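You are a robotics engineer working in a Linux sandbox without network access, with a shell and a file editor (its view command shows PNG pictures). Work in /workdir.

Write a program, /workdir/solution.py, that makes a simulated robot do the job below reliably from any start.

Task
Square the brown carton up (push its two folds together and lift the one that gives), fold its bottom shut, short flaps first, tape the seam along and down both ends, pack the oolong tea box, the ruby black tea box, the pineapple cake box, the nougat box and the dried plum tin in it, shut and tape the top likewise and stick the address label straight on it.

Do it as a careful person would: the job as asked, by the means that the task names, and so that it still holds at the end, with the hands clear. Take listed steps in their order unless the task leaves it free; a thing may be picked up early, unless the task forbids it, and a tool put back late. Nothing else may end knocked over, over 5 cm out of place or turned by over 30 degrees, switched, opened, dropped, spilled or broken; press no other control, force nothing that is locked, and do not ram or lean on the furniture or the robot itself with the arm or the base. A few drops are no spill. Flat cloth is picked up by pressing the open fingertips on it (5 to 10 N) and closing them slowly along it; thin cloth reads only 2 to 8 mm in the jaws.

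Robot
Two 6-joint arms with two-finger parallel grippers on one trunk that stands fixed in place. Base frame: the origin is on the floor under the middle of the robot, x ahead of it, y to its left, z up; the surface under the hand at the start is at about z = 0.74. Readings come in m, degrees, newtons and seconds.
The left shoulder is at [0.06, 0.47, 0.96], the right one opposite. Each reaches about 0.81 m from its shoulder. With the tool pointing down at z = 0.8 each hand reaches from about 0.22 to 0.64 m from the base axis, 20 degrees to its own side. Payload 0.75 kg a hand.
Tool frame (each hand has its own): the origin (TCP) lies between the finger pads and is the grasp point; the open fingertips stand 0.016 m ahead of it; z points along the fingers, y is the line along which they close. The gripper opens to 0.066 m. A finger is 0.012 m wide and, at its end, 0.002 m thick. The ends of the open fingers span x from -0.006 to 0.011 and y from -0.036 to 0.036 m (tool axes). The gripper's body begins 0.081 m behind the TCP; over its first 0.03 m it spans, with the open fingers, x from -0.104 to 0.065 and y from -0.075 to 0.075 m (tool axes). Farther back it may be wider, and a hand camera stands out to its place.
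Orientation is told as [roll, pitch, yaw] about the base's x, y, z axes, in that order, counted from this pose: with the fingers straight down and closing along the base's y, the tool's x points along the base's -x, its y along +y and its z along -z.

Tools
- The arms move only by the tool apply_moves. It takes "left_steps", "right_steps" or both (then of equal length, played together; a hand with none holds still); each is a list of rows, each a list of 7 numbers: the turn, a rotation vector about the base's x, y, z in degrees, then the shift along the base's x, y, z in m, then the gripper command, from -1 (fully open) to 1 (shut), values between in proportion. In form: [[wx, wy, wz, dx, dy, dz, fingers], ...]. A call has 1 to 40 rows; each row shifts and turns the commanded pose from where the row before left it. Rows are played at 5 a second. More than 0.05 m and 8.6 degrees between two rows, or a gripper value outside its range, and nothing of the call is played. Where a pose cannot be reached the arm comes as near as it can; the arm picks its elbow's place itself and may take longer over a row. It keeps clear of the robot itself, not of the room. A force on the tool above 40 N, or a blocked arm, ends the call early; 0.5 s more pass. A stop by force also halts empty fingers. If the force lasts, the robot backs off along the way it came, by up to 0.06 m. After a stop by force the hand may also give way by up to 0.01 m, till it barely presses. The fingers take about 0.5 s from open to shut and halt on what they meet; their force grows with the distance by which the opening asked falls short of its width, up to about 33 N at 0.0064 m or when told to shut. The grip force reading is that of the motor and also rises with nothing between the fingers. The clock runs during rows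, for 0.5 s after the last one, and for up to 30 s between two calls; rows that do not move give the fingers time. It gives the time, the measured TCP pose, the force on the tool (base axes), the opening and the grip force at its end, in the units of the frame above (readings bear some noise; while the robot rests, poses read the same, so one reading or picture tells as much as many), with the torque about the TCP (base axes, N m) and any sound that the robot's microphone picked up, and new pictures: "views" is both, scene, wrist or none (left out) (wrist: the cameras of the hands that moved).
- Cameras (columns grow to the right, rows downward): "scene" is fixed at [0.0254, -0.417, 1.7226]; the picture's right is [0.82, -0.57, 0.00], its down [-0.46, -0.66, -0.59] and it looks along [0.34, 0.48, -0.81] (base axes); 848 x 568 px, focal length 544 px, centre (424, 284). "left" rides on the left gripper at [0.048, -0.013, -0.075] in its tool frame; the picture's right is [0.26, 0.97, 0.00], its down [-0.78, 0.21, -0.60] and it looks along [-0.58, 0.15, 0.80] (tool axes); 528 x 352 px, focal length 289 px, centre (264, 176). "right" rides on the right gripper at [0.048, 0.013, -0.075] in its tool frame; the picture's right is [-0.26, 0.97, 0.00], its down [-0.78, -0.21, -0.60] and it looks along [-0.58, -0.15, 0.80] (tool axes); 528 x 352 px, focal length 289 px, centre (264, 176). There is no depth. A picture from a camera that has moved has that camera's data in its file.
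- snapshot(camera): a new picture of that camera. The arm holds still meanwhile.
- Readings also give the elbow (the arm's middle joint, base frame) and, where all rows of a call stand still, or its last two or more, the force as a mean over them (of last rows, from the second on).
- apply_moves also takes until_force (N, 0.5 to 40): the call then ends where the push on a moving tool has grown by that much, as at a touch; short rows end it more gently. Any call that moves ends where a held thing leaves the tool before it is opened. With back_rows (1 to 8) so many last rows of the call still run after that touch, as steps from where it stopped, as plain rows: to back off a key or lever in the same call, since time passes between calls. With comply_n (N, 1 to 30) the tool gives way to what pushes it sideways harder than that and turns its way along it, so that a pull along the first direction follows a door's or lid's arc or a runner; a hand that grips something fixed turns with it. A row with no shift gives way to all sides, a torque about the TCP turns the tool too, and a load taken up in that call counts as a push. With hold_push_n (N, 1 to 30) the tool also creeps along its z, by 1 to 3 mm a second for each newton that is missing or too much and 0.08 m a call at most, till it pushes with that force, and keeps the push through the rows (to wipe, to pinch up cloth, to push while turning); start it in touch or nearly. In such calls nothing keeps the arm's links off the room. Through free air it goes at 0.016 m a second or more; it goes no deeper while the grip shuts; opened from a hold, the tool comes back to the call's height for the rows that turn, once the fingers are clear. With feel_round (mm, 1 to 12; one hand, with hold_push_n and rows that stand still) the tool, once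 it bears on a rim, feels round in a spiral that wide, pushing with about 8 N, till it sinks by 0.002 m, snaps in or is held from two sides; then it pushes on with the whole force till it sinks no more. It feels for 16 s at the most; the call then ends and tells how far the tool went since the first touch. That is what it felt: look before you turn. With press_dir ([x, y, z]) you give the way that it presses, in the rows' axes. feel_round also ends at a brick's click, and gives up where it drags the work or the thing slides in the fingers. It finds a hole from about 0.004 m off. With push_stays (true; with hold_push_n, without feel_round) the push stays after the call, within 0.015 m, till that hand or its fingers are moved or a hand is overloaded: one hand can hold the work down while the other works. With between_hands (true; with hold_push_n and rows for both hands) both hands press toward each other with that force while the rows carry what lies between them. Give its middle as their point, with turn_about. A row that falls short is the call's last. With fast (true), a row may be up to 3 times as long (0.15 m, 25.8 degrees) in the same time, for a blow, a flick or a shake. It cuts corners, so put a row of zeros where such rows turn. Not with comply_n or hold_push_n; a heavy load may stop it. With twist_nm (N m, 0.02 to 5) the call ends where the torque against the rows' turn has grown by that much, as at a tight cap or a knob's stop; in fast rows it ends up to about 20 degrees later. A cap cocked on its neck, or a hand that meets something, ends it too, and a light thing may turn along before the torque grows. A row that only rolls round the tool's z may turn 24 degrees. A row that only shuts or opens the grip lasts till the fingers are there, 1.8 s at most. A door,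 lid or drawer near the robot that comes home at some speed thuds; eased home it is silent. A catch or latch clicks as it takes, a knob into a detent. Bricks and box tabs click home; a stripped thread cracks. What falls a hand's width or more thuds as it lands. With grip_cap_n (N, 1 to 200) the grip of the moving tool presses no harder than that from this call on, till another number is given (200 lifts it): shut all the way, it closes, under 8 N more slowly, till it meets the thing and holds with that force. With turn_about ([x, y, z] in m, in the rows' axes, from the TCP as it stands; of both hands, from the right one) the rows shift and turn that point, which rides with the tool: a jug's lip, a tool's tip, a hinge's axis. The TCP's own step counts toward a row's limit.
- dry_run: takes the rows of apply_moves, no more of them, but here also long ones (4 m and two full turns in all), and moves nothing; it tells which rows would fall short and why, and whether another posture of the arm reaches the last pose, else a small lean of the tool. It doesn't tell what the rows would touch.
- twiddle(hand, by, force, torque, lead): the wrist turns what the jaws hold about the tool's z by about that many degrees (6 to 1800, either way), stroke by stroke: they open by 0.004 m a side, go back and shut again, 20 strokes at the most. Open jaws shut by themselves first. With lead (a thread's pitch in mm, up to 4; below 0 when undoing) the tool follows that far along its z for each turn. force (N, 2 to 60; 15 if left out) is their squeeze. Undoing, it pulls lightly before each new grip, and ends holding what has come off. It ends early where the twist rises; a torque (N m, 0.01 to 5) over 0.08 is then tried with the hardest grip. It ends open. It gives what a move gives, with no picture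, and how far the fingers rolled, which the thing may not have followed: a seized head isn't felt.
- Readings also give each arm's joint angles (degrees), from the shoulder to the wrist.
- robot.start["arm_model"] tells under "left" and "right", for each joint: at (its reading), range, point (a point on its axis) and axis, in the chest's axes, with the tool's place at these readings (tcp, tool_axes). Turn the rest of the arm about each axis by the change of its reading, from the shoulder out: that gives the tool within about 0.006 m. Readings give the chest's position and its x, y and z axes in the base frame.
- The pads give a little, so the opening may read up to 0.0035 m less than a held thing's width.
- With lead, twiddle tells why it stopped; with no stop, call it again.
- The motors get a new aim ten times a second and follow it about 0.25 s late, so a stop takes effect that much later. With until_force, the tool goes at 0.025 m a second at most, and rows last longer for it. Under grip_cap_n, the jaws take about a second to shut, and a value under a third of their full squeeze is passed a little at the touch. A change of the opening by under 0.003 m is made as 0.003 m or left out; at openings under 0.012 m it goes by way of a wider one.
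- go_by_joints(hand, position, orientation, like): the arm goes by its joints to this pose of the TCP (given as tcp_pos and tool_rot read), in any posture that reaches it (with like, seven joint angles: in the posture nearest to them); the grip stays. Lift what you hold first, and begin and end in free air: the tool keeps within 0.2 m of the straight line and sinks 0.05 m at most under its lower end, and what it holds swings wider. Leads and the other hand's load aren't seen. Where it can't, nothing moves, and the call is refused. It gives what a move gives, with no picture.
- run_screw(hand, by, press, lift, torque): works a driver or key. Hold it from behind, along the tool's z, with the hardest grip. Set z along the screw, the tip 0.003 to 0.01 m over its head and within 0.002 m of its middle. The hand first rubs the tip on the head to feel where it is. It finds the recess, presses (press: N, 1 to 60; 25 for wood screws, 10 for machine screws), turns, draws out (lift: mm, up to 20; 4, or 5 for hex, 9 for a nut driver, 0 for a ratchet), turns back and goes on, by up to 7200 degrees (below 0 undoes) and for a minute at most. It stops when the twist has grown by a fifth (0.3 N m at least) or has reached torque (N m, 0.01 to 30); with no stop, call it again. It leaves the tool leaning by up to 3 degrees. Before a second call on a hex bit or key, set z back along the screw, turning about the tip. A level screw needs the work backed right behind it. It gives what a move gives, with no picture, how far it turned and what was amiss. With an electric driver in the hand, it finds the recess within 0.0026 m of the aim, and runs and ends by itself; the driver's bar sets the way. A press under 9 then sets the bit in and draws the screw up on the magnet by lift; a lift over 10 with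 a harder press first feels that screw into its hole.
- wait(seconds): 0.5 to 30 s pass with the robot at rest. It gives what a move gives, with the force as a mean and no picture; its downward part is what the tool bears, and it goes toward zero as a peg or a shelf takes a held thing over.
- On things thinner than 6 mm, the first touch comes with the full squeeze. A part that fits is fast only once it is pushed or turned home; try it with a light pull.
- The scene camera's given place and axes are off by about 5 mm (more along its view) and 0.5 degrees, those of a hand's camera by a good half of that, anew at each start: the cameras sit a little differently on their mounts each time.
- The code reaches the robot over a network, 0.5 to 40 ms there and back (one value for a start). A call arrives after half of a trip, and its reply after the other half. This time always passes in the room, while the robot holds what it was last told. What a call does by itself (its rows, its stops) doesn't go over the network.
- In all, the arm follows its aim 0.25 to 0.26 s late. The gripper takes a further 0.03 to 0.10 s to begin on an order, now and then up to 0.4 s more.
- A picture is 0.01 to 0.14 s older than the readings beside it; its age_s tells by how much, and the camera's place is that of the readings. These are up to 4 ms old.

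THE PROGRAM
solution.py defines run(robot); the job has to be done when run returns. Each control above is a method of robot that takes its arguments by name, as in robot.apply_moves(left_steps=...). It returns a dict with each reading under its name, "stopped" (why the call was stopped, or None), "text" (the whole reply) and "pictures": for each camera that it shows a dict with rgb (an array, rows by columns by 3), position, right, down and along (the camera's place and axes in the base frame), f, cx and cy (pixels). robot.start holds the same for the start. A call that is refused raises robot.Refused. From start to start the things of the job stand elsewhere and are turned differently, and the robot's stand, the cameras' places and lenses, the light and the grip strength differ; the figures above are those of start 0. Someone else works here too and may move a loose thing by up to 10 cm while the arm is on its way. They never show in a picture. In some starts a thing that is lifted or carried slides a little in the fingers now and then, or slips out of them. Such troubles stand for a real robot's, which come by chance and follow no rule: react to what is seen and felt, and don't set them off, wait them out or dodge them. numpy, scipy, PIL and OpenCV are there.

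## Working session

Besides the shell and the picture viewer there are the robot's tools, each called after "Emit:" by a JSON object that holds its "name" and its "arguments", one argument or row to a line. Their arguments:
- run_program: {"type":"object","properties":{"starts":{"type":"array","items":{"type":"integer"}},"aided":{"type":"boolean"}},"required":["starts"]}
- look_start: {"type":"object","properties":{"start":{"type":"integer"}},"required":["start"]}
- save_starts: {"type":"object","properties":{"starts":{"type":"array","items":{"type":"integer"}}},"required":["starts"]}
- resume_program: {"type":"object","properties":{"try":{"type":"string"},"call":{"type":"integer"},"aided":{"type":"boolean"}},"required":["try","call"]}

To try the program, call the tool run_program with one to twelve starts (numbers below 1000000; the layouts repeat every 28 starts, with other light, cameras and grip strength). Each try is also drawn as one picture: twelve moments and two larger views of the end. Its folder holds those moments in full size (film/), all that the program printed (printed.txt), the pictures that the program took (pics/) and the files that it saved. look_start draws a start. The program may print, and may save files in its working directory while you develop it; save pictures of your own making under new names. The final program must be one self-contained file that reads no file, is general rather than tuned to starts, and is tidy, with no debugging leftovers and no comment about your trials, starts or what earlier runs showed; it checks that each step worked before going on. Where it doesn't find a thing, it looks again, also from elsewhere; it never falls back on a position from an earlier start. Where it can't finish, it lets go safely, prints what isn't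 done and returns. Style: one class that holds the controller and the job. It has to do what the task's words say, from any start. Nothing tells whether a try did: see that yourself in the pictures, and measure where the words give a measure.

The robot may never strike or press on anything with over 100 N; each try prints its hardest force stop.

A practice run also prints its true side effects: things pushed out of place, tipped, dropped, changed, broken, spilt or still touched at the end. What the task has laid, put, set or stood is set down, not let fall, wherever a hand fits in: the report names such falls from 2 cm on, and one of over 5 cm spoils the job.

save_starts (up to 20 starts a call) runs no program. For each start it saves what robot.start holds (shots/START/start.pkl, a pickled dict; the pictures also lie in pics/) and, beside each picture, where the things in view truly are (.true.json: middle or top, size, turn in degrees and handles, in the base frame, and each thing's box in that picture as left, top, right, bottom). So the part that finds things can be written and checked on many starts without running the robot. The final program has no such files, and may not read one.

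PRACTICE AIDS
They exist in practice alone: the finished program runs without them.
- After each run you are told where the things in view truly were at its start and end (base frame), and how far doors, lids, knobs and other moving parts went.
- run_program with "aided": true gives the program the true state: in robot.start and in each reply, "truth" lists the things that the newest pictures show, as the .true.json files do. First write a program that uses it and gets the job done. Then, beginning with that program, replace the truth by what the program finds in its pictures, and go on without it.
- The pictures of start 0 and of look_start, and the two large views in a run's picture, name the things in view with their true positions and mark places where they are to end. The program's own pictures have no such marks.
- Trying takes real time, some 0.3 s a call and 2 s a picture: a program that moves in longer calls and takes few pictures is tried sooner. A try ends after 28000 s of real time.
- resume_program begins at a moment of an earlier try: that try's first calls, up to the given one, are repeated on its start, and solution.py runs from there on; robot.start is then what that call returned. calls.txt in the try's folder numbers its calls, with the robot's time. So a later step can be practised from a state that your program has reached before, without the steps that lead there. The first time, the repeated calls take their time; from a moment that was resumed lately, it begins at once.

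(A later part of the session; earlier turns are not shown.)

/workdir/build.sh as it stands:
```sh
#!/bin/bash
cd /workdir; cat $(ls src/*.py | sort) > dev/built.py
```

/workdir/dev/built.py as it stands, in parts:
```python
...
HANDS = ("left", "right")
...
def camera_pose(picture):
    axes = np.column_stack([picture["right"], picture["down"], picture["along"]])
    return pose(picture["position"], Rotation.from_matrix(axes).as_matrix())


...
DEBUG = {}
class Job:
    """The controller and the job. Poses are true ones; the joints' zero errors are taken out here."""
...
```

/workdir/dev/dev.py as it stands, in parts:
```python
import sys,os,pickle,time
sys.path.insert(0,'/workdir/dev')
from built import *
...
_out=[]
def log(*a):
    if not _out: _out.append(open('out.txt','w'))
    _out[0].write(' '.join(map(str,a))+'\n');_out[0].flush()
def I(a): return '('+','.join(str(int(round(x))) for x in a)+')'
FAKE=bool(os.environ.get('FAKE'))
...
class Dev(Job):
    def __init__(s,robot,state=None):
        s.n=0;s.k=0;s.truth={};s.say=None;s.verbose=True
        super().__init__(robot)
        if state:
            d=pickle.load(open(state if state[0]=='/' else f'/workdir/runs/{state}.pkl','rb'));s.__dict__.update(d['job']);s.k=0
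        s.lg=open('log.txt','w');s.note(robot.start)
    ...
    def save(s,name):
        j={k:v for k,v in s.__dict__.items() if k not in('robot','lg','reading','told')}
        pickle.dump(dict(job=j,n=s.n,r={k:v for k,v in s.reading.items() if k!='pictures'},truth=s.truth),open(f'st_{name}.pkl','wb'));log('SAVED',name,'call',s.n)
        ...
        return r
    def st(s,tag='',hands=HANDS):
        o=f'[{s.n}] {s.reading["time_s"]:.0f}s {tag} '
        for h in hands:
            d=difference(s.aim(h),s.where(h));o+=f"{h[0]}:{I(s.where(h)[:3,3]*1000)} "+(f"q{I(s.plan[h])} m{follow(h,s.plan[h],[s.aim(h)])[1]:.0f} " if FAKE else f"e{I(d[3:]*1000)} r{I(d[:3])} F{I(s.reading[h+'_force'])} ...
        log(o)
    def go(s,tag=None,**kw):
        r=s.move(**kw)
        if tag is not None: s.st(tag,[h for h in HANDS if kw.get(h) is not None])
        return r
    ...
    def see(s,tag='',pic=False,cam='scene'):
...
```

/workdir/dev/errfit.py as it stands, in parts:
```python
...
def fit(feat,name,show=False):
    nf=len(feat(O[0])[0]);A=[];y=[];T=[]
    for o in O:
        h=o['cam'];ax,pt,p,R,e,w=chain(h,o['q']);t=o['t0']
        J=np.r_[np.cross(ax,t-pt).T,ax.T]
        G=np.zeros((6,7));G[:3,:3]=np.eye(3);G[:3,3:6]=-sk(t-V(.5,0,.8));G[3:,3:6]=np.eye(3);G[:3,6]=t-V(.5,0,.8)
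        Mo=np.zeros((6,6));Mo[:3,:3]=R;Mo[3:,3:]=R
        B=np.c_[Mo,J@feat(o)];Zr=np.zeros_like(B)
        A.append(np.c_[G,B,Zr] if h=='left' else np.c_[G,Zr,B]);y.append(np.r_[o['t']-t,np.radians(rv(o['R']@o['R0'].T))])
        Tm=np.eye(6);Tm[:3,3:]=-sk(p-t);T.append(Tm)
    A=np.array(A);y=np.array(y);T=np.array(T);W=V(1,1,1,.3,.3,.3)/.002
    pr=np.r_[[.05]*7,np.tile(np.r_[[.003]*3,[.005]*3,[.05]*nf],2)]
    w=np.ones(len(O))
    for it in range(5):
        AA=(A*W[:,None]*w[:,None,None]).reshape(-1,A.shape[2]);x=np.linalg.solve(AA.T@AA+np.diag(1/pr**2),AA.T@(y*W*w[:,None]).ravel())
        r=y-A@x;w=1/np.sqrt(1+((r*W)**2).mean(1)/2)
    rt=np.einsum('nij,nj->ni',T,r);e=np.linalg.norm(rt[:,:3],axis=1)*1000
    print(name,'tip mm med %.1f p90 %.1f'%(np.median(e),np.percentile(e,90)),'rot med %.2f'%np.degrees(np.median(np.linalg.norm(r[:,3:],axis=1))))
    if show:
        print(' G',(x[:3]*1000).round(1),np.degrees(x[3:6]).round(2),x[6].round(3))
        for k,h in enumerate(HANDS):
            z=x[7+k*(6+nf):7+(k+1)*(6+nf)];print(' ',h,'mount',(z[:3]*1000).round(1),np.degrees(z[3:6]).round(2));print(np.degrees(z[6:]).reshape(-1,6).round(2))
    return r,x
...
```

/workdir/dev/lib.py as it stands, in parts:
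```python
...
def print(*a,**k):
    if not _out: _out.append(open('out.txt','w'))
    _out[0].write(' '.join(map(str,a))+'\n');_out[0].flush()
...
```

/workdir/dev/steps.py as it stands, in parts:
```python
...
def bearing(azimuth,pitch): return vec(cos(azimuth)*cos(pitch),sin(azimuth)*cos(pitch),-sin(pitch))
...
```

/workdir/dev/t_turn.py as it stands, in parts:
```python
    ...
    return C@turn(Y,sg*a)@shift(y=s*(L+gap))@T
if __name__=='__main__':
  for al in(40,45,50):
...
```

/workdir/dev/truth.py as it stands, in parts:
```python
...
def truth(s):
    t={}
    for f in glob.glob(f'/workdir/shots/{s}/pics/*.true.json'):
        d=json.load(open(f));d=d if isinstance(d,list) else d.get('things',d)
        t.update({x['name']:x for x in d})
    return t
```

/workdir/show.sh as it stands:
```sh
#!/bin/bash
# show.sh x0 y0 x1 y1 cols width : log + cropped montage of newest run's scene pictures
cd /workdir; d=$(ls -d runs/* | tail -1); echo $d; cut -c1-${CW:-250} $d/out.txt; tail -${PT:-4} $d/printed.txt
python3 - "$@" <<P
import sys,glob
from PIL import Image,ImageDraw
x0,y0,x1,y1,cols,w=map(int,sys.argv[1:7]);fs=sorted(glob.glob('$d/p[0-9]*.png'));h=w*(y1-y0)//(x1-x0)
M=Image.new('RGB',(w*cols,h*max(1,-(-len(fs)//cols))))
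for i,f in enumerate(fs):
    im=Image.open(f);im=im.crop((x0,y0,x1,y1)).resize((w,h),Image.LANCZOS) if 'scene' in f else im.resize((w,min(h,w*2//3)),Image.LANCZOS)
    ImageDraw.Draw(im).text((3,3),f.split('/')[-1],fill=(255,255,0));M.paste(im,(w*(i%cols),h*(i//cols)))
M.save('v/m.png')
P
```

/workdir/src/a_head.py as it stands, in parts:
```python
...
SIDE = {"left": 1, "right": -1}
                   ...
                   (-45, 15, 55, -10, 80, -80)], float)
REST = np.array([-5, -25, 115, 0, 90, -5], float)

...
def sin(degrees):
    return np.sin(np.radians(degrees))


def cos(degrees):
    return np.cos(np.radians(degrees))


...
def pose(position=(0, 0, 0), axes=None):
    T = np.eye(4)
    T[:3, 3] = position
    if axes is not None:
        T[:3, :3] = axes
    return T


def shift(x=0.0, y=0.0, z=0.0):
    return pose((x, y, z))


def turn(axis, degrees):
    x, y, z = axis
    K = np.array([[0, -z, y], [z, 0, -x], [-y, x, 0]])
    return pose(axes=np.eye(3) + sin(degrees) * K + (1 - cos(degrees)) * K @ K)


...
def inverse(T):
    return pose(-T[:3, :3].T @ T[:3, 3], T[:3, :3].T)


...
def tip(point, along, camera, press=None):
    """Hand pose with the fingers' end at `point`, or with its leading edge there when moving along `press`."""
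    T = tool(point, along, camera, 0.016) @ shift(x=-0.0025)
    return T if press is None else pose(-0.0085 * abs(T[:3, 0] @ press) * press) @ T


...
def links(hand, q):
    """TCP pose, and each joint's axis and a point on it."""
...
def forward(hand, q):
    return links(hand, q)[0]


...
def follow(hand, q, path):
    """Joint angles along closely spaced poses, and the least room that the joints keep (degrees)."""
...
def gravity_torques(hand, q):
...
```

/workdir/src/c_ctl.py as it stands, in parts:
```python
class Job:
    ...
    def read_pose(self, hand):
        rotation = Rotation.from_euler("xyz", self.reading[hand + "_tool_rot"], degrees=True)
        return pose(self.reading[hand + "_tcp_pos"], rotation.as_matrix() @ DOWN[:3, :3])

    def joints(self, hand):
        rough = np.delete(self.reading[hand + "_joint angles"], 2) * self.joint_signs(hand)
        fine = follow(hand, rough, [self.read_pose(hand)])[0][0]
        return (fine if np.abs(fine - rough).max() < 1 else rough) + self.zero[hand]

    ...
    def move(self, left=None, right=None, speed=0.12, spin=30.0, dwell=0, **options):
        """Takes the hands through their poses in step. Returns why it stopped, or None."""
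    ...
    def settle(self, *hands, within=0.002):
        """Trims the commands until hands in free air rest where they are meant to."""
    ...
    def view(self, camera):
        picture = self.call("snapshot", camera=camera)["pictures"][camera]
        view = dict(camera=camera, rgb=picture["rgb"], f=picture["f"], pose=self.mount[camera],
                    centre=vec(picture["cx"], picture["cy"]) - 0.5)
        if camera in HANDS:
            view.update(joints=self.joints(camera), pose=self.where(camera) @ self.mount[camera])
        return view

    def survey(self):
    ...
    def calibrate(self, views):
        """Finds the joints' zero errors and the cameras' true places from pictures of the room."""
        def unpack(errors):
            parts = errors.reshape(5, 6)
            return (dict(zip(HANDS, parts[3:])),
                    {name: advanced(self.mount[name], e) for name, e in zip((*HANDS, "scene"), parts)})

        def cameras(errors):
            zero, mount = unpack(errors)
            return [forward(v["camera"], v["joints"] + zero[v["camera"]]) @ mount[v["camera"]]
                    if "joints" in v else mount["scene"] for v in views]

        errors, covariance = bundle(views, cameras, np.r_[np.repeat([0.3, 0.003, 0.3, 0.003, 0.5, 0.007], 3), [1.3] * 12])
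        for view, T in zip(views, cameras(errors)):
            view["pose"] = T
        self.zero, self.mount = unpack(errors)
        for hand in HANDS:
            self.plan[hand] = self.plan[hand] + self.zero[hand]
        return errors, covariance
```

Emit:
{"name": "run_program", "arguments": {
  "starts": [0,23,16,4],
  "aided": true
}}

```text
start 0: the program ran to its end; ended at 75 s after 33 calls; force stops 0; side effects: none; picture: runs/059_start0/film.png
truly, at the start (base frame, m): brown carton middle [0.47, 0.155, 0.742], turned -90.0 degrees; oolong tea box middle [0.555, 0.452, 0.766], turned -92.0 degrees; brown carton inside top [0.425, 0.155, 0.818], turned -90.0 degrees; ruby black tea box middle [0.551, 0.358, 0.766], turned -92.0 degrees; pineapple cake box middle [0.442, 0.456, 0.764], turned -92.0 degrees; nougat box middle [0.438, 0.362, 0.764], turned -92.0 degrees; dried plum tin middle [0.343, 0.413, 0.766], turned -92.0 degrees; address label middle [0.419, -0.387, 0.815], turned -91.0 degrees; label feeder middle [0.445, -0.388, 0.777], turned -91.0 degrees; white parts board middle [0.455, 0.409, 0.743], turned -92.0 degrees; brown carton left bottom flap middle [0.385, 0.19, 0.748], turned to 0.0 degrees (shut 90.0, open 0.0); brown carton front bottom flap middle [0.381, 0.155, 0.742], turned to 0.0 degrees (shut 90.0, open 0.0); brown carton left wall middle [0.47, 0.19, 0.748], turned to 2.0 degrees (shut 90.0, open 0.0); red tape gun middle [0.492, -0.218, 0.769], turned 3.0 degrees; brown carton left top flap middle [0.555, 0.19, 0.748], turned to 0.0 degrees (shut 90.0, open 0.0); brown carton front top flap middle [0.559, 0.155, 0.742], turned to 0.0 degrees (shut 90.0, open 0.0)
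truly, at the end (base frame, m): oolong tea box middle [0.555, 0.452, 0.766], turned -92.0 degrees; brown carton inside top [0.425, 0.155, 0.818], turned -90.0 degrees; ruby black tea box middle [0.551, 0.358, 0.766], turned -92.0 degrees; pineapple cake box middle [0.442, 0.456, 0.764], turned -92.0 degrees; nougat box middle [0.438, 0.362, 0.764], turned -92.0 degrees; dried plum tin middle [0.343, 0.413, 0.766], turned -92.0 degrees; address label middle [0.419, -0.387, 0.815], turned -91.0 degrees; label feeder middle [0.445, -0.388, 0.777], turned -91.0 degrees; white parts board middle [0.455, 0.409, 0.743], turned -92.0 degrees; brown carton left bottom flap middle [0.385, 0.19, 0.748], turned to 0.0 degrees (shut 90.0, open 0.0); red tape gun middle [0.492, -0.218, 0.769], turned 3.0 degrees; brown carton front bottom flap middle [0.381, 0.155, 0.742], turned to 0.0 degrees (shut 90.0, open 0.0); brown carton left wall middle [0.47, 0.19, 0.748], turned to 2.0 degrees (shut 90.0, open 0.0)
truly, parts that move: brown carton left bottom flap turns from 90 (shut) to 0 (open) degrees: 0 at the start, 0 to 0 on the way, 0 at the end; brown carton front bottom flap turns from 90 (shut) to 0 (open) degrees: 0 at the start, 0 to 0 on the way, 0 at the end; brown carton left wall turns from 90 (shut) to 0 (open) degrees: 2 at the start, 2 to 2 on the way, 2 at the end; brown carton left top flap turns from 90 (shut) to 0 (open) degrees: 0 at the start, 0 to 0 on the way, 0 at the end; brown carton front top flap turns from 90 (shut) to 0 (open) degrees: 0 at the start, 0 to 0 on the way, 0 at the end; brown carton right bottom flap turns from 90 (shut) to 0 (open) degrees: -0 at the start, -0 to -0 on the way, -0 at the end; brown carton back bottom flap turns from 90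 (shut) to 0 (open) degrees: 0 at the start, 0 to 0 on the way, 0 at the end; brown carton right wall turns from 90 (shut) to 0 (open) degrees: 2 at the start, 2 to 2 on the way, 2 at the end

start 23: the program ran to its end; ended at 78 s after 33 calls; force stops 0; side effects: none; picture: runs/059_start23/film.png
truly, at the start (base frame, m): brown carton middle [0.42, 0.205, 0.742], turned -90.0 degrees; oolong tea box middle [0.499, 0.51, 0.766], turned -94.0 degrees; brown carton inside top [0.375, 0.205, 0.818], turned -90.0 degrees; ruby black tea box middle [0.493, 0.417, 0.766], turned -94.0 degrees; pineapple cake box middle [0.386, 0.517, 0.764], turned -94.0 degrees; nougat box middle [0.381, 0.424, 0.764], turned -94.0 degrees; dried plum tin middle [0.287, 0.476, 0.766], turned -94.0 degrees; address label middle [0.392, -0.346, 0.815], turned -75.0 degrees; brown carton back bottom flap middle [0.331, 0.055, 0.751], turned to 0.0 degrees (shut 90.0, open 0.0); brown carton back wall middle [0.42, 0.055, 0.751], turned to 178.0 degrees (shut 90.0, open 0.0); brown carton front bottom flap middle [0.331, 0.205, 0.742], turned to 0.0 degrees (shut 90.0, open 0.0); brown carton left bottom flap middle [0.335, 0.24, 0.748], turned to 0.0 degrees (shut 90.0, open 0.0); red tape gun middle [0.41, -0.152, 0.769], turned 6.0 degrees; brown carton back top flap middle [0.509, 0.055, 0.751], turned to 0.0 degrees (shut 90.0, open 0.0); brown carton left wall middle [0.42, 0.24, 0.748], turned to 2.0 degrees (shut 90.0, open 0.0); white parts board middle [0.399, 0.47, 0.743], turned -94.0 degrees
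truly, at the end (base frame, m): brown carton middle [0.42, 0.205, 0.742], turned -90.0 degrees; oolong tea box middle [0.499, 0.51, 0.766], turned -94.0 degrees; brown carton inside top [0.375, 0.205, 0.818], turned -90.0 degrees; ruby black tea box middle [0.493, 0.417, 0.766], turned -94.0 degrees; pineapple cake box middle [0.386, 0.517, 0.764], turned -94.0 degrees; nougat box middle [0.381, 0.424, 0.764], turned -94.0 degrees; dried plum tin middle [0.287, 0.476, 0.766], turned -94.0 degrees; address label middle [0.392, -0.346, 0.815], turned -75.0 degrees; white parts board middle [0.399, 0.47, 0.743], turned -94.0 degrees; label feeder middle [0.417, -0.339, 0.777], turned -75.0 degrees; brown carton left bottom flap middle [0.335, 0.24, 0.748], turned to 0.0 degrees (shut 90.0, open 0.0); brown carton left wall middle [0.42, 0.24, 0.748], turned to 2.0 degrees (shut 90.0, open 0.0); brown carton front bottom flap middle [0.331, 0.205, 0.742], turned to 0.0 degrees (shut 90.0, open 0.0); brown carton left top flap middle [0.505, 0.24, 0.748], turned to 0.0 degrees (shut 90.0, open 0.0)
truly, parts that move: brown carton back bottom flap turns from 90 (shut) to 0 (open) degrees: 0 at the start, 0 to 0 on the way, 0 at the end; brown carton back wall turns from 90 (shut) to 0 (open) degrees: 178 at the start, 178 to 178 on the way, 178 at the end; brown carton front bottom flap turns from 90 (shut) to 0 (open) degrees: 0 at the start, 0 to 0 on the way, 0 at the end; brown carton left bottom flap turns from 90 (shut) to 0 (open) degrees: 0 at the start, 0 to 0 on the way, 0 at the end; brown carton back top flap turns from 90 (shut) to 0 (open) degrees: 0 at the start, 0 to 0 on the way, 0 at the end; brown carton left wall turns from 90 (shut) to 0 (open) degrees: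 2 at the start, 2 to 2 on the way, 2 at the end; brown carton left top flap turns from 90 (shut) to 0 (open) degrees: 0 at the start, 0 to 0 on the way, 0 at the end; brown carton front top flap turns from 90 (shut) to 0 (open) degrees: 0 at the start, 0 to 0 on the way, 0 at the end

start 16: the program ran to its end; ended at 79 s after 33 calls; force stops 0; side effects: none; picture: runs/059_start16/film.png
truly, at the start (base frame, m): brown carton middle [0.42, 0.205, 0.742], turned -90.0 degrees; oolong tea box middle [0.534, 0.521, 0.766], turned -93.0 degrees; brown carton inside top [0.375, 0.205, 0.818], turned -90.0 degrees; ruby black tea box middle [0.53, 0.427, 0.766], turned -93.0 degrees; pineapple cake box middle [0.421, 0.527, 0.764], turned -93.0 degrees; nougat box middle [0.417, 0.433, 0.764], turned -93.0 degrees; dried plum tin middle [0.322, 0.484, 0.766], turned -93.0 degrees; address label middle [0.361, -0.33, 0.815], turned -103.0 degrees; brown carton back bottom flap middle [0.331, 0.055, 0.751], turned to 0.0 degrees (shut 90.0, open 0.0); brown carton back wall middle [0.42, 0.055, 0.751], turned to 178.0 degrees (shut 90.0, open 0.0); brown carton right wall middle [0.42, 0.02, 0.744], turned to 2.0 degrees (shut 90.0, open 0.0); brown carton front bottom flap middle [0.331, 0.205, 0.742], turned to 0.0 degrees (shut 90.0, open 0.0); red tape gun middle [0.423, -0.159, 0.769], turned 2.0 degrees; brown carton back top flap middle [0.509, 0.055, 0.751], turned to 0.0 degrees (shut 90.0, open 0.0); brown carton left bottom flap middle [0.335, 0.24, 0.748], turned to 0.0 degrees (shut 90.0, open 0.0); brown carton left wall middle [0.42, 0.24, 0.748], turned to 2.0 degrees (shut 90.0, open 0.0)
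truly, at the end (base frame, m): oolong tea box middle [0.534, 0.521, 0.766], turned -93.0 degrees; brown carton inside top [0.375, 0.205, 0.818], turned -90.0 degrees; ruby black tea box middle [0.53, 0.427, 0.766], turned -93.0 degrees; pineapple cake box middle [0.421, 0.527, 0.764], turned -93.0 degrees; nougat box middle [0.417, 0.433, 0.764], turned -93.0 degrees; dried plum tin middle [0.322, 0.484, 0.766], turned -93.0 degrees; address label middle [0.361, -0.33, 0.815], turned -103.0 degrees; label feeder middle [0.387, -0.336, 0.777], turned -103.0 degrees; white parts board middle [0.434, 0.479, 0.743], turned -93.0 degrees; brown carton left bottom flap middle [0.335, 0.24, 0.748], turned to 0.0 degrees (shut 90.0, open 0.0); brown carton left wall middle [0.42, 0.24, 0.748], turned to 2.0 degrees (shut 90.0, open 0.0); brown carton front bottom flap middle [0.331, 0.205, 0.742], turned to 0.0 degrees (shut 90.0, open 0.0); brown carton left top flap middle [0.505, 0.24, 0.748], turned to 0.0 degrees (shut 90.0, open 0.0)
truly, parts that move: brown carton back bottom flap turns from 90 (shut) to 0 (open) degrees: 0 at the start, 0 to 0 on the way, 0 at the end; brown carton back wall turns from 90 (shut) to 0 (open) degrees: 178 at the start, 178 to 178 on the way, 178 at the end; brown carton right wall turns from 90 (shut) to 0 (open) degrees: 2 at the start, 2 to 2 on the way, 2 at the end; brown carton front bottom flap turns from 90 (shut) to 0 (open) degrees: 0 at the start, 0 to 0 on the way, 0 at the end; brown carton back top flap turns from 90 (shut) to 0 (open) degrees: 0 at the start, 0 to 0 on the way, 0 at the end; brown carton left bottom flap turns from 90 (shut) to 0 (open) degrees: 0 at the start, 0 to 0 on the way, 0 at the end; brown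 carton left wall turns from 90 (shut) to 0 (open) degrees: 2 at the start, 2 to 2 on the way, 2 at the end; brown carton left top flap turns from 90 (shut) to 0 (open) degrees: 0 at the start, 0 to 0 on the way, 0 at the end

start 4: the program ran to its end; ended at 78 s after 33 calls; force stops 0; side effects: none; picture: runs/059_start4/film.png
truly, at the start (base frame, m): brown carton middle [0.47, 0.005, 0.742], turned -90.0 degrees; oolong tea box middle [0.558, 0.325, 0.766], turned -77.0 degrees; brown carton inside top [0.425, 0.005, 0.818], turned -90.0 degrees; ruby black tea box middle [0.578, 0.233, 0.766], turned -77.0 degrees; pineapple cake box middle [0.447, 0.3, 0.764], turned -77.0 degrees; nougat box middle [0.468, 0.208, 0.764], turned -77.0 degrees; dried plum tin middle [0.363, 0.233, 0.766], turned -77.0 degrees; address label middle [0.474, -0.527, 0.815], turned -101.0 degrees; brown carton back bottom flap middle [0.381, -0.145, 0.751], turned to 0.0 degrees (shut 90.0, open 0.0); white parts board middle [0.472, 0.258, 0.743], turned -77.0 degrees; brown carton back wall middle [0.47, -0.145, 0.751], turned to 178.0 degrees (shut 90.0, open 0.0); brown carton front bottom flap middle [0.381, 0.005, 0.742], turned to 0.0 degrees (shut 90.0, open 0.0); brown carton left bottom flap middle [0.385, 0.04, 0.748], turned to 0.0 degrees (shut 90.0, open 0.0); brown carton left wall middle [0.47, 0.04, 0.748], turned to 2.0 degrees (shut 90.0, open 0.0); brown carton back top flap middle [0.559, -0.145, 0.751], turned to 0.0 degrees (shut 90.0, open 0.0); brown carton left top flap middle [0.555, 0.04, 0.748], turned to 0.0 degrees (shut 90.0, open 0.0)
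truly, at the end (base frame, m): oolong tea box middle [0.558, 0.325, 0.766], turned -77.0 degrees; brown carton inside top [0.425, 0.005, 0.818], turned -90.0 degrees; ruby black tea box middle [0.578, 0.233, 0.766], turned -77.0 degrees; pineapple cake box middle [0.447, 0.3, 0.764], turned -77.0 degrees; nougat box middle [0.468, 0.208, 0.764], turned -77.0 degrees; dried plum tin middle [0.363, 0.233, 0.766], turned -77.0 degrees; address label middle [0.474, -0.527, 0.815], turned -101.0 degrees; label feeder middle [0.499, -0.532, 0.777], turned -101.0 degrees; red tape gun middle [0.473, -0.355, 0.769], turned 6.0 degrees; white parts board middle [0.472, 0.258, 0.743], turned -77.0 degrees; brown carton right bottom flap middle [0.385, -0.18, 0.744], turned to -0.0 degrees (shut 90.0, open 0.0); brown carton back bottom flap middle [0.381, -0.145, 0.751], turned to 0.0 degrees (shut 90.0, open 0.0)
truly, parts that move: brown carton back bottom flap turns from 90 (shut) to 0 (open) degrees: 0 at the start, 0 to 0 on the way, 0 at the end; brown carton back wall turns from 90 (shut) to 0 (open) degrees: 178 at the start, 178 to 178 on the way, 178 at the end; brown carton front bottom flap turns from 90 (shut) to 0 (open) degrees: 0 at the start, 0 to 0 on the way, 0 at the end; brown carton left bottom flap turns from 90 (shut) to 0 (open) degrees: 0 at the start, 0 to 0 on the way, 0 at the end; brown carton left wall turns from 90 (shut) to 0 (open) degrees: 2 at the start, 2 to 2 on the way, 2 at the end; brown carton back top flap turns from 90 (shut) to 0 (open) degrees: 0 at the start, 0 to 0 on the way, 0 at the end; brown carton left top flap turns from 90 (shut) to 0 (open) degrees: 0 at the start, 0 to 0 on the way, 0 at the end; brown carton right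 bottom flap turns from 90 (shut) to 0 (open) degrees: -0 at the start, -0 to -0 on the way, -0 at the end
```

```bash
cd /workdir; cat > dev/cal.py <<'E'
import sys,glob
sys.path.insert(0,'/workdir/dev')
from dev import *
def load(f,sub=None):
    d=pickle.load(open(f,'rb'));j=Job.__new__(Job);j.mount=d['mount'];j.plan={h:np.zeros(6) for h in HANDS}
    V=d['views'] if sub is None else [v for i,v in enumerate(d['views']) if sub(i)]
    t=time.time();e,c=j.calibrate(V);return j,V,d['truth'],e,c,time.time()-t
if __name__=='__main__':
  for r in sys.argv[1:]:
    f=glob.glob(f'/workdir/runs/{r}*/survey.pkl')[0];j,V,T,e,c,t=load(f);sd=np.sqrt(np.diag(c))
    print(f,'%.1fs'%t,'med %.2f'%DEBUG['med'],I(DEBUG['n']));print(' zero',e[18:].round(2));print(' sd  ',sd[18:].round(2));print(' mount',(e[:18].reshape(3,6)*[1,1,1,1e3,1e3,1e3]).round(1).ravel(),'wob',(DEBUG['wob'].std(0)*[1,1,1,1e3,1e3,1e3]).round(2))
E
python3 dev/cal.py 059 060 061 062; cat runs/059*/out.txt
```

```text
/workdir/runs/059_start16/survey.pkl 3.3s med 0.26 (227,235,251,245,165,229,290,190,316,93,205,233,186,194,179,217,259,194,260,261,125)
 zero [ 0.15 -0.12 -0.52  0.23  0.95  2.13 -0.82 -0.26 -0.44  3.02 -0.17  1.66]
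 sd   [0.08 0.1  0.1  0.03 0.04 0.3  0.07 0.11 0.1  0.03 0.04 0.3 ]
 mount [-0.  -0.1  0.1  1.9  0.6 -0.8  0.  -0.   0.1 -2.4 -1.3  1.9 -0.  -0.5  0.2 -1.3 -2.4  2.2] wob [0.02 0.02 0.03 0.11 0.11 0.11]
SAVED surveyed call 33
SAVED surveyed call 33
SAVED surveyed call 33
SAVED surveyed call 33Traceback (most recent call last):
  File "/workdir/dev/cal.py", line 10, in <module>
    f=glob.glob(f'/workdir/runs/{r}*/survey.pkl')[0];j,V,T,e,c,t=load(f);sd=np.sqrt(np.diag(c))
      ~~~~~~~~~~~~~~~~~~~~~~~~~~~~~~~~~~~~~~~~~~~^^^
IndexError: list index out of range
```

```bash
cd /workdir && sed -i 's#runs/{r}\*/survey#runs/{r}/survey#' dev/cal.py && python3 dev/cal.py 059_start0 059_start23 059_start4; python3 - <<'E'
import sys
sys.path.insert(0,'/workdir/dev')
from cal import *
for r in ('0','23','4','16'):
    f=f'/workdir/runs/059_start{r}/survey.pkl'
    A=load(f)[0];B=load(f,lambda i:i<20 and (i//2)%4<2)[0];C=load(f,lambda i:i<20 and (i//2)%4>=2)[0]
    o=''
    for h in HANDS:
        for q in [(-43,25,109,-30,35,-18),(-19,53,63,-64,79,114),(-10,20,100,0,60,0)]:
            q=vec(*q)*(1 if h=='left' else vec(-1,1,1,-1,1,-1));p=lambda z:forward(h,q+z)[:3,3]*1000
            o+=f" {I(p(A.zero[h])-p(0))}~{np.linalg.norm(p(B.zero[h])-p(C.zero[h])):.1f}"
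    print(r,o)
E
```

```text
/workdir/runs/059_start0/survey.pkl 4.1s med 0.29 (262,278,267,242,169,258,283,171,330,97,155,289,240,175,180,232,301,148,240,261,164)
 zero [-0.68  0.12 -0.07  0.23 -1.9  -0.07 -1.23 -0.02  0.08  2.09  0.52 -0.86]
 sd   [0.08 0.11 0.1  0.03 0.04 0.3  0.07 0.11 0.1  0.03 0.04 0.3 ]
 mount [ 0.2  0.4 -0.  -4.   3.2  3.4  0.4  0.1 -0.1 -1.   0.8 -0.6  0.1  0.3 -0.2 -1.6  4.7 -7. ] wob [0.03 0.03 0.04 0.11 0.15 0.14]
/workdir/runs/059_start23/survey.pkl 2.8s med 0.23 (163,191,144,102,112,190,174,76,225,81,136,204,176,115,103,134,172,159,152,184,75)
 zero [-0.43 -0.25  0.12  1.97  0.49 -0.66  2.02  0.18 -0.35 -4.82 -0.87 -2.59]
 sd   [0.08 0.11 0.1  0.04 0.04 0.3  0.07 0.12 0.11 0.04 0.04 0.3 ]
 mount [ 0.2 -0.1 -0.1  3.7  2.3 -0.2  0.1  0.  -0.1 -0.9  0.6  4.1 -0.5  0.2 -0.2 -5.3 -1.  -1.2] wob [0.03 0.03 0.03 0.13 0.11 0.14]
/workdir/runs/059_start4/survey.pkl 3.8s med 0.28 (305,250,242,220,176,225,236,171,296,144,136,276,277,101,142,199,280,150,140,250,99)
 zero [-0.09 -0.38  0.06  0.75  1.64 -0.16 -0.66 -0.31 -0.53  2.62  1.95  0.46]
 sd   [0.07 0.11 0.1  0.03 0.04 0.3  0.07 0.11 0.1  0.04 0.04 0.3 ]
 mount [ 0.  -0.2 -0.   0.4  1.8 -1.6  0.  -0.1  0.   1.3 -1.1  2.3 -0.  -0.3  0.6 -1.8  0.1 -2.9] wob [0.05 0.03 0.05 0.12 0.16 0.2 ]
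0  (2,-5,0)~1.4 (2,-6,-4)~1.8 (6,-5,0)~1.4 (4,-3,1)~1.0 (7,-6,6)~0.8 (-2,-3,0)~1.0
23  (-3,2,0)~2.1 (-6,1,-3)~1.8 (-1,3,1)~2.0 (-4,4,-3)~1.3 (-12,7,-14)~1.6 (5,1,1)~1.0
4  (-5,2,2)~1.2 (-6,1,3)~1.6 (-5,3,3)~1.2 (-1,2,6)~1.3 (2,-1,15)~1.7 (-3,3,5)~1.4
16  (1,0,3)~1.2 (0,1,4)~1.7 (0,2,3)~1.2 (6,4,6)~1.9 (10,0,13)~2.3 (3,4,4)~1.7
```

```bash
cd /workdir && python3 - <<'E'
s=open('src/c_ctl.py').read()
s=s.replace("np.r_[np.repeat([0.3, 0.003, 0.3, 0.003, 0.5, 0.007], 3), [1.3] * 12])","SPREAD)")
open('src/c_ctl.py','w').write(s)
s=open('src/a_head.py').read()
s=s.replace("REST = np","""# How far the cameras' mounts (left, right, scene: degrees, m) and the joints' zeros (degrees) may be off.
SPREAD = np.r_[np.repeat([0.25, 0.003, 0.25, 0.003, 0.5, 0.006], 3), [1.2, 0.4, 0.5, 2.5, 1.5, 1.8] * 2]
REST = np""")
open('src/a_head.py','w').write(s)
s=open('dev/dev.py').read()
s=s.replace("    def st(s,","""    def rec(s):
        for h in HANDS:
            q=s.joints(h)-s.zero[h];c=follow(h,q,[s.sent[h]])[0][0];T,ax,pt=links(h,q)
            s.__dict__.setdefault('recs',[]).append((h,q,c,np.cross(ax,T[:3,3]-pt)@s.reading[h+'_force']+ax@s.reading[h+'_wrist_torque']))
    def st(s,""").replace("        r=s.move(**kw)\n","        r=s.move(**kw);s.rec()\n")
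s+='''
def surveyed(robot):
    """Dev with calibration; runs the survey unless resumed right after it"""
    import glob
    if robot.start['time_s']<1:
        b=Dev(robot);views=b.survey();pickle.dump(dict(views=views,mount=b.mount,truth=b.truth),open('survey.pkl','wb'));b.save('surveyed')
    else:
        d=find(robot,'surveyed');b=Dev(robot,d+'/st_surveyed');views=pickle.load(open(f'/workdir/runs/{d}/survey.pkl','rb'))['views']
    if not FAKE: b.calibrate(views)
    return b
def find(robot,name='*'):
    import glob
    for f in sorted(glob.glob(f'/workdir/runs/*/st_{name}.pkl'),reverse=True):
        r=pickle.load(open(f,'rb')).get('r')
        if r and abs(r['time_s']-robot.start['time_s'])<.3 and all(np.allclose(r[h+'_tcp_pos'],robot.start[h+'_tcp_pos'],atol=3e-4) for h in HANDS):
            return f.split('/')[-2] if name!='*' else f[14:-4]
    raise Exception('no saved state')
'''
s=s.replace("s.__dict__.update(d['job']);s.k=0","s.__dict__.update(d['job']);s.k=0;s.recs=[]")
s=s.replace("open(state if state[0]=='/' else","open(state if state[0]=='/' else")
s=s.replace("    if not _out: _out.append(open('out.txt','w'))","    if not _out: _out.append(open('out.txt','w'))")
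open('dev/dev.py','w').write(s)
E
./build.sh; cat > solution.py <<'E'
import sys; sys.path.insert(0,'/workdir/dev')
from steps import *
def run(robot):
    b=surveyed(robot);b.see();t=b.truth['brown carton'];F=shift(*t['centre'][:2],0)@turn(Z,t['yaw']+90)
    def fin(h,y,z,r): return F@shift(0,y,z)@turn(Y,-12)@tip((0,0,0),bearing(-90*SIDE[h],90-r),-X)
    b.opening.update(left=0,right=0)
    b.go('above',left=fin('left',.13,.84,10),right=fin('right',-.275,.84,20))
    b.go('near',left=fin('left',.125,.755,10),right=fin('right',-.275,.755,20),speed=.08);b.settle(*HANDS);b.st()
    b.go('table',left=fin('left',.125,.7395,10),right=fin('right',-.275,.741,20),speed=.03)
    for p in(0,.008,.016,.024):
        b.go(f'push{p}',left=fin('left',.113-p,.7395,10),right=fin('right',-.263+p,.741,20),speed=.03);b.see()
    b.save('pushed')
    for a,p in((6,.024),(12,.024),(20,.022),(30,.02),(45,.018),(60,.016),(75,.014),(90,.012),(100,.012),(70,.004),(50,0),(35,-.01)):
        b.go(f'a{a}',left=fin('left',.113-p,.7395,10),right=fin('right',-.113-.15*cos(a)+p,.7435+.15*sin(a)-.008-.014*sin(a)**4,20),speed=.03);b.see(pic=a in(30,100,35))
    pickle.dump(b.recs,open('recs.pkl','wb'));b.save('open')
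E
python3 dev/fake.py 059_start0 33 | tail -22
```

```text
Traceback (most recent call last):
  File "/workdir/dev/dev.py", line 97, in surveyed
    d=find(robot,'surveyed');b=Dev(robot,d+'/st_surveyed');views=pickle.load(open(f'/workdir/runs/{d}/survey.pkl','rb'))['views']
                               ~~~^^^^^^^^^^^^^^^^^^^^^^^^
  File "/workdir/dev/dev.py", line 16, in __init__
    super().__init__(robot)
    ~~~~~~~~~~~~~~~~^^^^^^^
  File "/workdir/dev/built.py", line 295, in __init__
    self.mount = {name: camera_pose(picture) for name, picture in robot.start["pictures"].items()}
                        ~~~~~~~~~~~^^^^^^^^^
  File "/workdir/dev/built.py", line 187, in camera_pose
    axes = np.column_stack([picture["right"], picture["down"], picture["along"]])
                            ~~~~~~~^^^^^^^^^
KeyError: 'right'
```

```bash
cd /workdir && python3 - <<'E'
s=open('src/c_ctl.py').read()
s=s.replace("""        self.mount = {name: camera_pose(picture) for name, picture in robot.start["pictures"].items()}
        for hand in HANDS:
            self.mount[hand] = inverse(self.read_pose(hand)) @ self.mount[hand]
""","""        self.mount = {}
""")
s=s.replace("""        view = dict(camera=camera, rgb""","""        if camera not in self.mount:
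            carrier = self.read_pose(camera) if camera in HANDS else pose()
            self.mount[camera] = inverse(carrier) @ camera_pose(picture)
        view = dict(camera=camera, rgb""")
open('src/c_ctl.py','w').write(s)
E
./build.sh; python3 dev/fake.py 059_start0 33 | tail -22
```

```text
[35] 75s above l:(476,280,859) q(-22,19,107,-8,40,-15) m51 r:(470,-120,865) q(37,30,90,14,39,25) m40 
[36] 75s near l:(470,278,769) q(-22,30,109,-11,27,-13) m40 r:(465,-124,774) q(37,40,92,19,28,19) m30 
[39] 75s  l:(473,283,782) q(-22,30,109,-11,27,-13) m40 r:(474,-125,773) q(37,40,92,19,28,19) m30 
[40] 75s table l:(475,282,755) q(-22,32,109,-11,24,-12) m38 r:(476,-125,760) q(37,41,92,20,27,18) m29 
[41] 75s push0 l:(473,268,755) q(-24,33,108,-10,25,-14) m37 r:(472,-111,759) q(38,42,90,19,28,21) m28 
[43] 75s push0.008 l:(473,260,755) q(-25,33,107,-10,25,-16) m37 r:(472,-103,759) q(39,43,88,18,28,22) m27 
[45] 75s push0.016 l:(473,252,755) q(-26,34,106,-9,25,-18) m36 r:(472,-95,759) q(39,44,87,17,29,24) m26 
[47] 75s push0.024 l:(473,244,755) q(-27,34,105,-8,26,-19) m36 r:(472,-87,759) q(40,45,85,16,29,25) m25 
SAVED pushed call 48
[49] 75s a6 l:(473,244,755) q(-27,34,105,-8,26,-19) m36 r:(477,-81,793) q(40,43,85,15,31,26) m27 
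[51] 75s a12 l:(473,244,755) q(-27,34,105,-8,26,-19) m36 r:(477,-79,809) q(40,42,85,14,33,28) m28 
[53] 75s a20 l:(476,247,769) q(-27,34,105,-8,26,-19) m36 r:(476,-76,829) q(41,40,84,13,35,29) m30 
[55] 75s a30 l:(476,249,769) q(-27,34,106,-8,26,-18) m36 r:(475,-68,853) q(42,39,81,12,39,32) m31 
[57] 75s a45 l:(476,251,769) q(-26,34,106,-9,26,-18) m36 r:(471,-49,858) q(43,39,75,9,45,36) m31 
[59] 75s a60 l:(476,254,769) q(-26,34,106,-9,25,-18) m36 r:(471,-21,878) q(46,41,66,7,50,40) m29 
[61] 75s a75 l:(476,256,769) q(-26,34,106,-9,25,-17) m36 r:(470,13,889) q(48,47,54,6,57,44) m23 
[63] 75s a90 l:(476,258,768) q(-26,33,107,-9,25,-17) m37 r:(469,49,893) q(51,56,35,4,66,48) m4 Traceback (most recent call last):
  File "/workdir/dev/fake.py", line 38, in <module>
    try: solution.run(Fake(r,truth))
         ~~~~~~~~~~~~^^^^^^^^^^^^^^^
  File "/workdir/solution.py", line 14, in run
    b.go(f'a{a}',left=fin('left',.113-p,.7395,10),right=fin('right',-.113-.15*cos(a)+p,.7435+.15*sin(a)-.008-.014*sin(a)**4,20),speed=.03);b.see(pic=a in(30,100,35))
    ~~~~^^^^^^^^^^^^^^^^^^^^^^^^^^^^^^^^^^^^^^^^^^^^^^^^^^^^^^^^^^^^^^^^^^^^^^^^^^^^^^^^^^^^^^^^^^^^^^^^^^^^^^^^^^^^^^^^^^^^^^^^^^^^^^^^^^
  File "/workdir/dev/dev.py", line 41, in go
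    r=s.move(**kw);s.rec()
  File "/workdir/dev/built.py", line 351, in move
    raise Trouble(f"the {hand} hand cannot reach")
built.Trouble: the right hand cannot reach
```

```bash
cd /workdir && python3 - <<'E'
s=open('solution.py').read()
s=s.replace("        b.go(f'a{a}',left=fin('left',.113-p,.7395,10),right=fin('right',-.113-.15*cos(a)+p,","        k=max(0,F[1,3]-.06)*(1-cos(a))\n        b.go(f'a{a}',left=fin('left',.113-p-k,.7395,10),right=fin('right',-.113-.15*cos(a)+p-k,")
open('solution.py','w').write(s)
E
python3 dev/fake.py 059_start0 33 | tail -7
```

```text
[61] 75s a75 l:(473,183,756) q(-34,38,97,-3,30,-30) m32 r:(471,-57,888) q(43,35,75,9,48,36) m35 
[63] 75s a90 l:(473,161,756) q(-36,40,93,-2,32,-34) m30 r:(471,-45,892) q(44,37,71,8,50,38) m33 
[65] 75s a100 l:(473,144,756) q(-38,41,90,-1,33,-36) m29 r:(471,-35,890) q(45,38,69,8,51,39) m32 
[67] 75s a70 l:(476,202,770) q(-32,37,100,-5,28,-27) m33 r:(473,-74,904) q(42,34,78,10,46,34) m36 
[69] 75s a50 l:(476,235,769) q(-28,35,104,-7,26,-21) m35 r:(473,-94,883) q(40,33,84,12,42,30) m37 
[71] 75s a35 l:(475,262,768) q(-25,33,107,-10,25,-16) m37 r:(470,-116,834) q(38,33,89,14,37,26) m37 
SAVED open call 72
```

Emit:
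{"name": "resume_program", "arguments": {
  "try": "059_start0",
  "call": 33,
  "aided": true
}}

```text
start 0: the program ran to its end; ended at 110 s after 38 calls; force stops 1, the hardest at 40 N; side effects: parcel gun was pushed out of place; picture: runs/060_start0/film.png
truly, at the start (base frame, m): brown carton middle [0.47, 0.155, 0.742], turned -90.0 degrees; oolong tea box middle [0.555, 0.452, 0.766], turned -92.0 degrees; brown carton inside top [0.425, 0.155, 0.818], turned -90.0 degrees; ruby black tea box middle [0.551, 0.358, 0.766], turned -92.0 degrees; pineapple cake box middle [0.442, 0.456, 0.764], turned -92.0 degrees; nougat box middle [0.438, 0.362, 0.764], turned -92.0 degrees; dried plum tin middle [0.343, 0.413, 0.766], turned -92.0 degrees; address label middle [0.419, -0.387, 0.815], turned -91.0 degrees; label feeder middle [0.445, -0.388, 0.777], turned -91.0 degrees; white parts board middle [0.455, 0.409, 0.743], turned -92.0 degrees; brown carton left bottom flap middle [0.385, 0.19, 0.748], turned to 0.0 degrees (shut 90.0, open 0.0); brown carton front bottom flap middle [0.381, 0.155, 0.742], turned to 0.0 degrees (shut 90.0, open 0.0); brown carton left wall middle [0.47, 0.19, 0.748], turned to 2.0 degrees (shut 90.0, open 0.0); red tape gun middle [0.492, -0.218, 0.769], turned 3.0 degrees; brown carton left top flap middle [0.555, 0.19, 0.748], turned to 0.0 degrees (shut 90.0, open 0.0); brown carton front top flap middle [0.559, 0.155, 0.742], turned to 0.0 degrees (shut 90.0, open 0.0)
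truly, at the end (base frame, m): brown carton middle [0.482, 0.04, 0.742], turned -83.0 degrees; oolong tea box middle [0.555, 0.452, 0.766], turned -92.0 degrees; brown carton inside top [0.438, 0.035, 0.818], turned -83.0 degrees; ruby black tea box middle [0.551, 0.358, 0.766], turned -92.0 degrees; pineapple cake box middle [0.442, 0.456, 0.764], turned -92.0 degrees; nougat box middle [0.438, 0.362, 0.764], turned -92.0 degrees; dried plum tin middle [0.343, 0.413, 0.766], turned -92.0 degrees; address label middle [0.419, -0.387, 0.815], turned -91.0 degrees; brown carton back wall middle [0.499, -0.109, 0.751], turned to 178.0 degrees (shut 90.0, open 0.0); brown carton back bottom flap middle [0.411, -0.119, 0.751], turned to 0.2 degrees (shut 90.0, open 0.0); white parts board middle [0.455, 0.409, 0.743], turned -92.0 degrees; brown carton back top flap middle [0.587, -0.099, 0.751], turned to 0.3 degrees (shut 90.0, open 0.0); brown carton front bottom flap middle [0.394, 0.03, 0.742], turned to 0.0 degrees (shut 90.0, open 0.0); red tape gun middle [0.497, -0.276, 0.769], turned -5.0 degrees; brown carton left wall middle [0.478, 0.075, 0.748], turned to 2.0 degrees (shut 90.0, open 0.0); brown carton left top flap middle [0.562, 0.085, 0.748], turned to 0.1 degrees (shut 90.0, open 0.0)
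truly, parts that move: brown carton left bottom flap turns from 90 (shut) to 0 (open) degrees: 0 at the start, 0 to 0.2 on the way, 0.2 at the end; brown carton front bottom flap turns from 90 (shut) to 0 (open) degrees: 0 at the start, 0 to 0 on the way, 0 at the end; brown carton left wall turns from 90 (shut) to 0 (open) degrees: 2 at the start, 2 to 2 on the way, 2 at the end; brown carton left top flap turns from 90 (shut) to 0 (open) degrees: 0 at the start, 0 to 0.1 on the way, 0.1 at the end; brown carton front top flap turns from 90 (shut) to 0 (open) degrees: 0 at the start, 0 to 0.2 on the way, 0.2 at the end; brown carton back bottom flap turns from 90 (shut) to 0 (open) degrees: 0 at the start, 0 to 0.2 on the way, 0.2 at the end; brown carton back wall turns from 90 (shut) to 0 (open) degrees: 178 at the start, 178 to 178 on the way, 178 at the end; brown carton back top flap turns from 90 (shut) to 0 (open) degrees: 0 at the start, 0 to 0.3 on the way, 0.3 at the end
```

```bash
cd /workdir && CW=190 ./show.sh 250 150 650 450 3 500 | tail -56
```

```text
runs/060_start0
       carton(470,155,742,-90,0) lw=2 
[35] 83s above l:(471,288,858) e(1,0,2) r(0,-1,0) F(-4,2,0) w0 r:(467,-124,862) e(-2,2,7) r(1,-1,-1) F(-4,-4,0) w0 
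[36] 85s near l:(471,281,774) e(1,-1,3) r(0,-1,0) F(2,-1,2) w0 r:(465,-124,774) e(-4,2,4) r(0,-1,-1) F(0,0,2) w0 
[38] 86s  l:(470,283,771) e(1,0,0) r(0,-1,0) F(-1,0,2) w0 r:(470,-125,769) e(0,0,-1) r(0,0,1) F(-5,-4,2) w0 
[39] 88s table l:(470,283,757) e(0,0,2) r(0,0,0) F(-7,4,7) w0 r:(472,-124,758) e(3,1,2) r(0,0,0) F(-1,-1,2) w0 
[40] 89s push0 l:(472,277,757) e(3,6,1) r(0,0,0) F(-5,5,6) w0 r:(470,-114,756) e(1,-1,0) r(0,0,1) F(-4,-4,2) w0 
       Kw=178 
[42] 90s push0.008 l:(472,272,757) e(3,9,1) r(0,0,0) F(-6,11,8) w0 r:(470,-107,756) e(1,-2,0) r(0,0,1) F(-5,-7,2) w0 
       carton(470,162,742,-90,0) 
[44] 90s push0.016 l:(473,271,756) e(4,17,1) r(1,0,1) F(-12,20,16) w0 r:(475,-107,757) e(5,-10,0) r(-1,0,1) F(-6,-16,8) w0 
       carton(472,162,742,-89,0) 
[46] 92s push0.024 l:(474,271,757) e(4,24,1) r(1,0,1) F(-15,25,18) w0 r:(479,-108,756) e(10,-18,0) r(-1,0,0) F(-7,-22,9) w0 
SAVED pushed call 47
[48] 92s a6 l:(474,270,757) e(5,24,1) r(1,0,1) F(-8,23,15) w0 r:(475,-109,758) e(6,-20,-8) r(-2,1,0) F(6,-8,-4) w0 
       carton(473,160,742,-89,0) 
[50] 94s a12 l:(475,270,757) e(5,25,1) r(1,0,1) F(-12,26,16) w0 r:(476,-108,773) e(7,-20,-9) r(-2,1,0) F(-1,-18,-3) w0 
       carton(473,160,746,-89,2) 
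[52] 95s a20 l:(475,270,757) e(6,27,1) r(1,0,1) F(-14,26,18) w0 r:(479,-107,796) e(10,-18,-5) r(-2,0,0) F(-2,-15,-2) w0 
       carton(474,160,754,-89,6) 
[54] 96s a30 l:(477,267,757) e(7,29,1) r(1,0,1) F(-15,28,18) w0 r:(482,-106,823) e(13,-19,-2) r(-2,0,-1) F(0,-16,-1) w0 
       carton(477,158,761,-89,10) 
  [56] !! stopped in row 4 (left hand): the force on the tool passed its limit at 40 N (the readings are from after the stop); the commanded pose is now the measured one
[56] 98s a45 l:(478,264,757) e(0,0,0) r(0,0,0) F(3,-1,0) w0 r:(488,-107,837) e(0,0,0) r(0,0,0) F(2,2,2) w0 
       carton(480,153,752,-88,5) 
[58] 100s a60 l:(472,212,760) e(3,5,5) r(1,0,0) F(-3,4,2) w0 r:(473,-66,877) e(3,4,5) r(0,0,1) F(-1,0,-3) w0 
       carton(480,102,742,-87,0) 
[60] 102s a75 l:(474,192,761) e(5,5,5) r(0,-1,0) F(-4,5,2) w0 r:(471,-55,886) e(2,4,2) r(0,0,1) F(-4,-5,0) w0 
       carton(480,82,742,-86,0) 
[62] 103s a90 l:(473,169,760) e(4,5,4) r(0,-1,0) F(-4,6,2) w0 r:(471,-41,890) e(1,5,4) r(1,0,1) F(-5,-5,-1) w0 
       carton(481,58,742,-84,0) 
[64] 104s a100 l:(474,151,758) e(5,4,2) r(0,-1,0) F(-5,5,3) w0 r:(470,-32,889) e(0,5,3) r(1,0,1) F(-5,-6,0) w0 
       carton(482,41,742,-84,0) 
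[66] 107s a70 l:(472,207,762) e(2,3,6) r(0,-1,0) F(4,-4,-3) w0 r:(471,-68,884) e(2,6,4) r(1,0,1) F(6,5,-1) w0 
[68] 109s a50 l:(473,237,761) e(4,0,5) r(0,-1,0) F(5,-3,-2) w0 r:(471,-87,864) e(2,7,4) r(1,0,1) F(6,5,-1) w0 
[70] 110s a35 l:(473,264,761) e(3,1,6) r(0,-1,0) F(4,-4,-2) w0 r:(471,-108,838) e(1,6,3) r(1,0,1) F(0,2,3) w0 
SAVED open call 71
```

```bash
cd /workdir && python3 - <<'E'
import pickle,numpy as np,sys
sys.path.insert(0,'dev')
from dev import *
R=pickle.load(open('runs/060_start0/recs.pkl','rb'))
for j in range(6):
    o=''
    for h in HANDS:
        D=[(c[j]-q[j],t[j],gravity_torques(h,q)[j]) for hh,q,c,t in R if hh==h and np.abs(c-q).max()>.02];D=np.array(D)
        A=np.c_[-D[:,1],D[:,2]] if j in(1,2,3,4) else -D[:,1:2]
        x=np.linalg.lstsq(A,D[:,0],rcond=None)[0];o+=f"{h} {x.round(3)} res {np.std(A@x-D[:,0]):.2f} range {np.abs(D[:,1]).max():.1f}Nm | "
    print(j,o)
E
```

```text
0 left [0.395] res 0.19 range 8.7Nm | right [0.28] res 0.22 range 6.9Nm | 
1 left [0.33  0.003] res 0.64 range 3.2Nm | right [0.653 0.001] res 0.92 range 4.1Nm | 
2 left [ 0.281 -0.157] res 0.22 range 6.7Nm | right [ 0.4   -0.168] res 0.65 range 5.6Nm | 
3 left [ 0.348 11.953] res 0.49 range 2.1Nm | right [1.211 3.282] res 0.56 range 1.8Nm | 
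4 left [0.01  0.743] res 0.27 range 4.1Nm | right [-0.086  1.798] res 0.37 range 2.5Nm | 
5 left [10.554] res 0.82 range 0.1Nm | right [-2.018] res 0.69 range 0.2Nm | 
```

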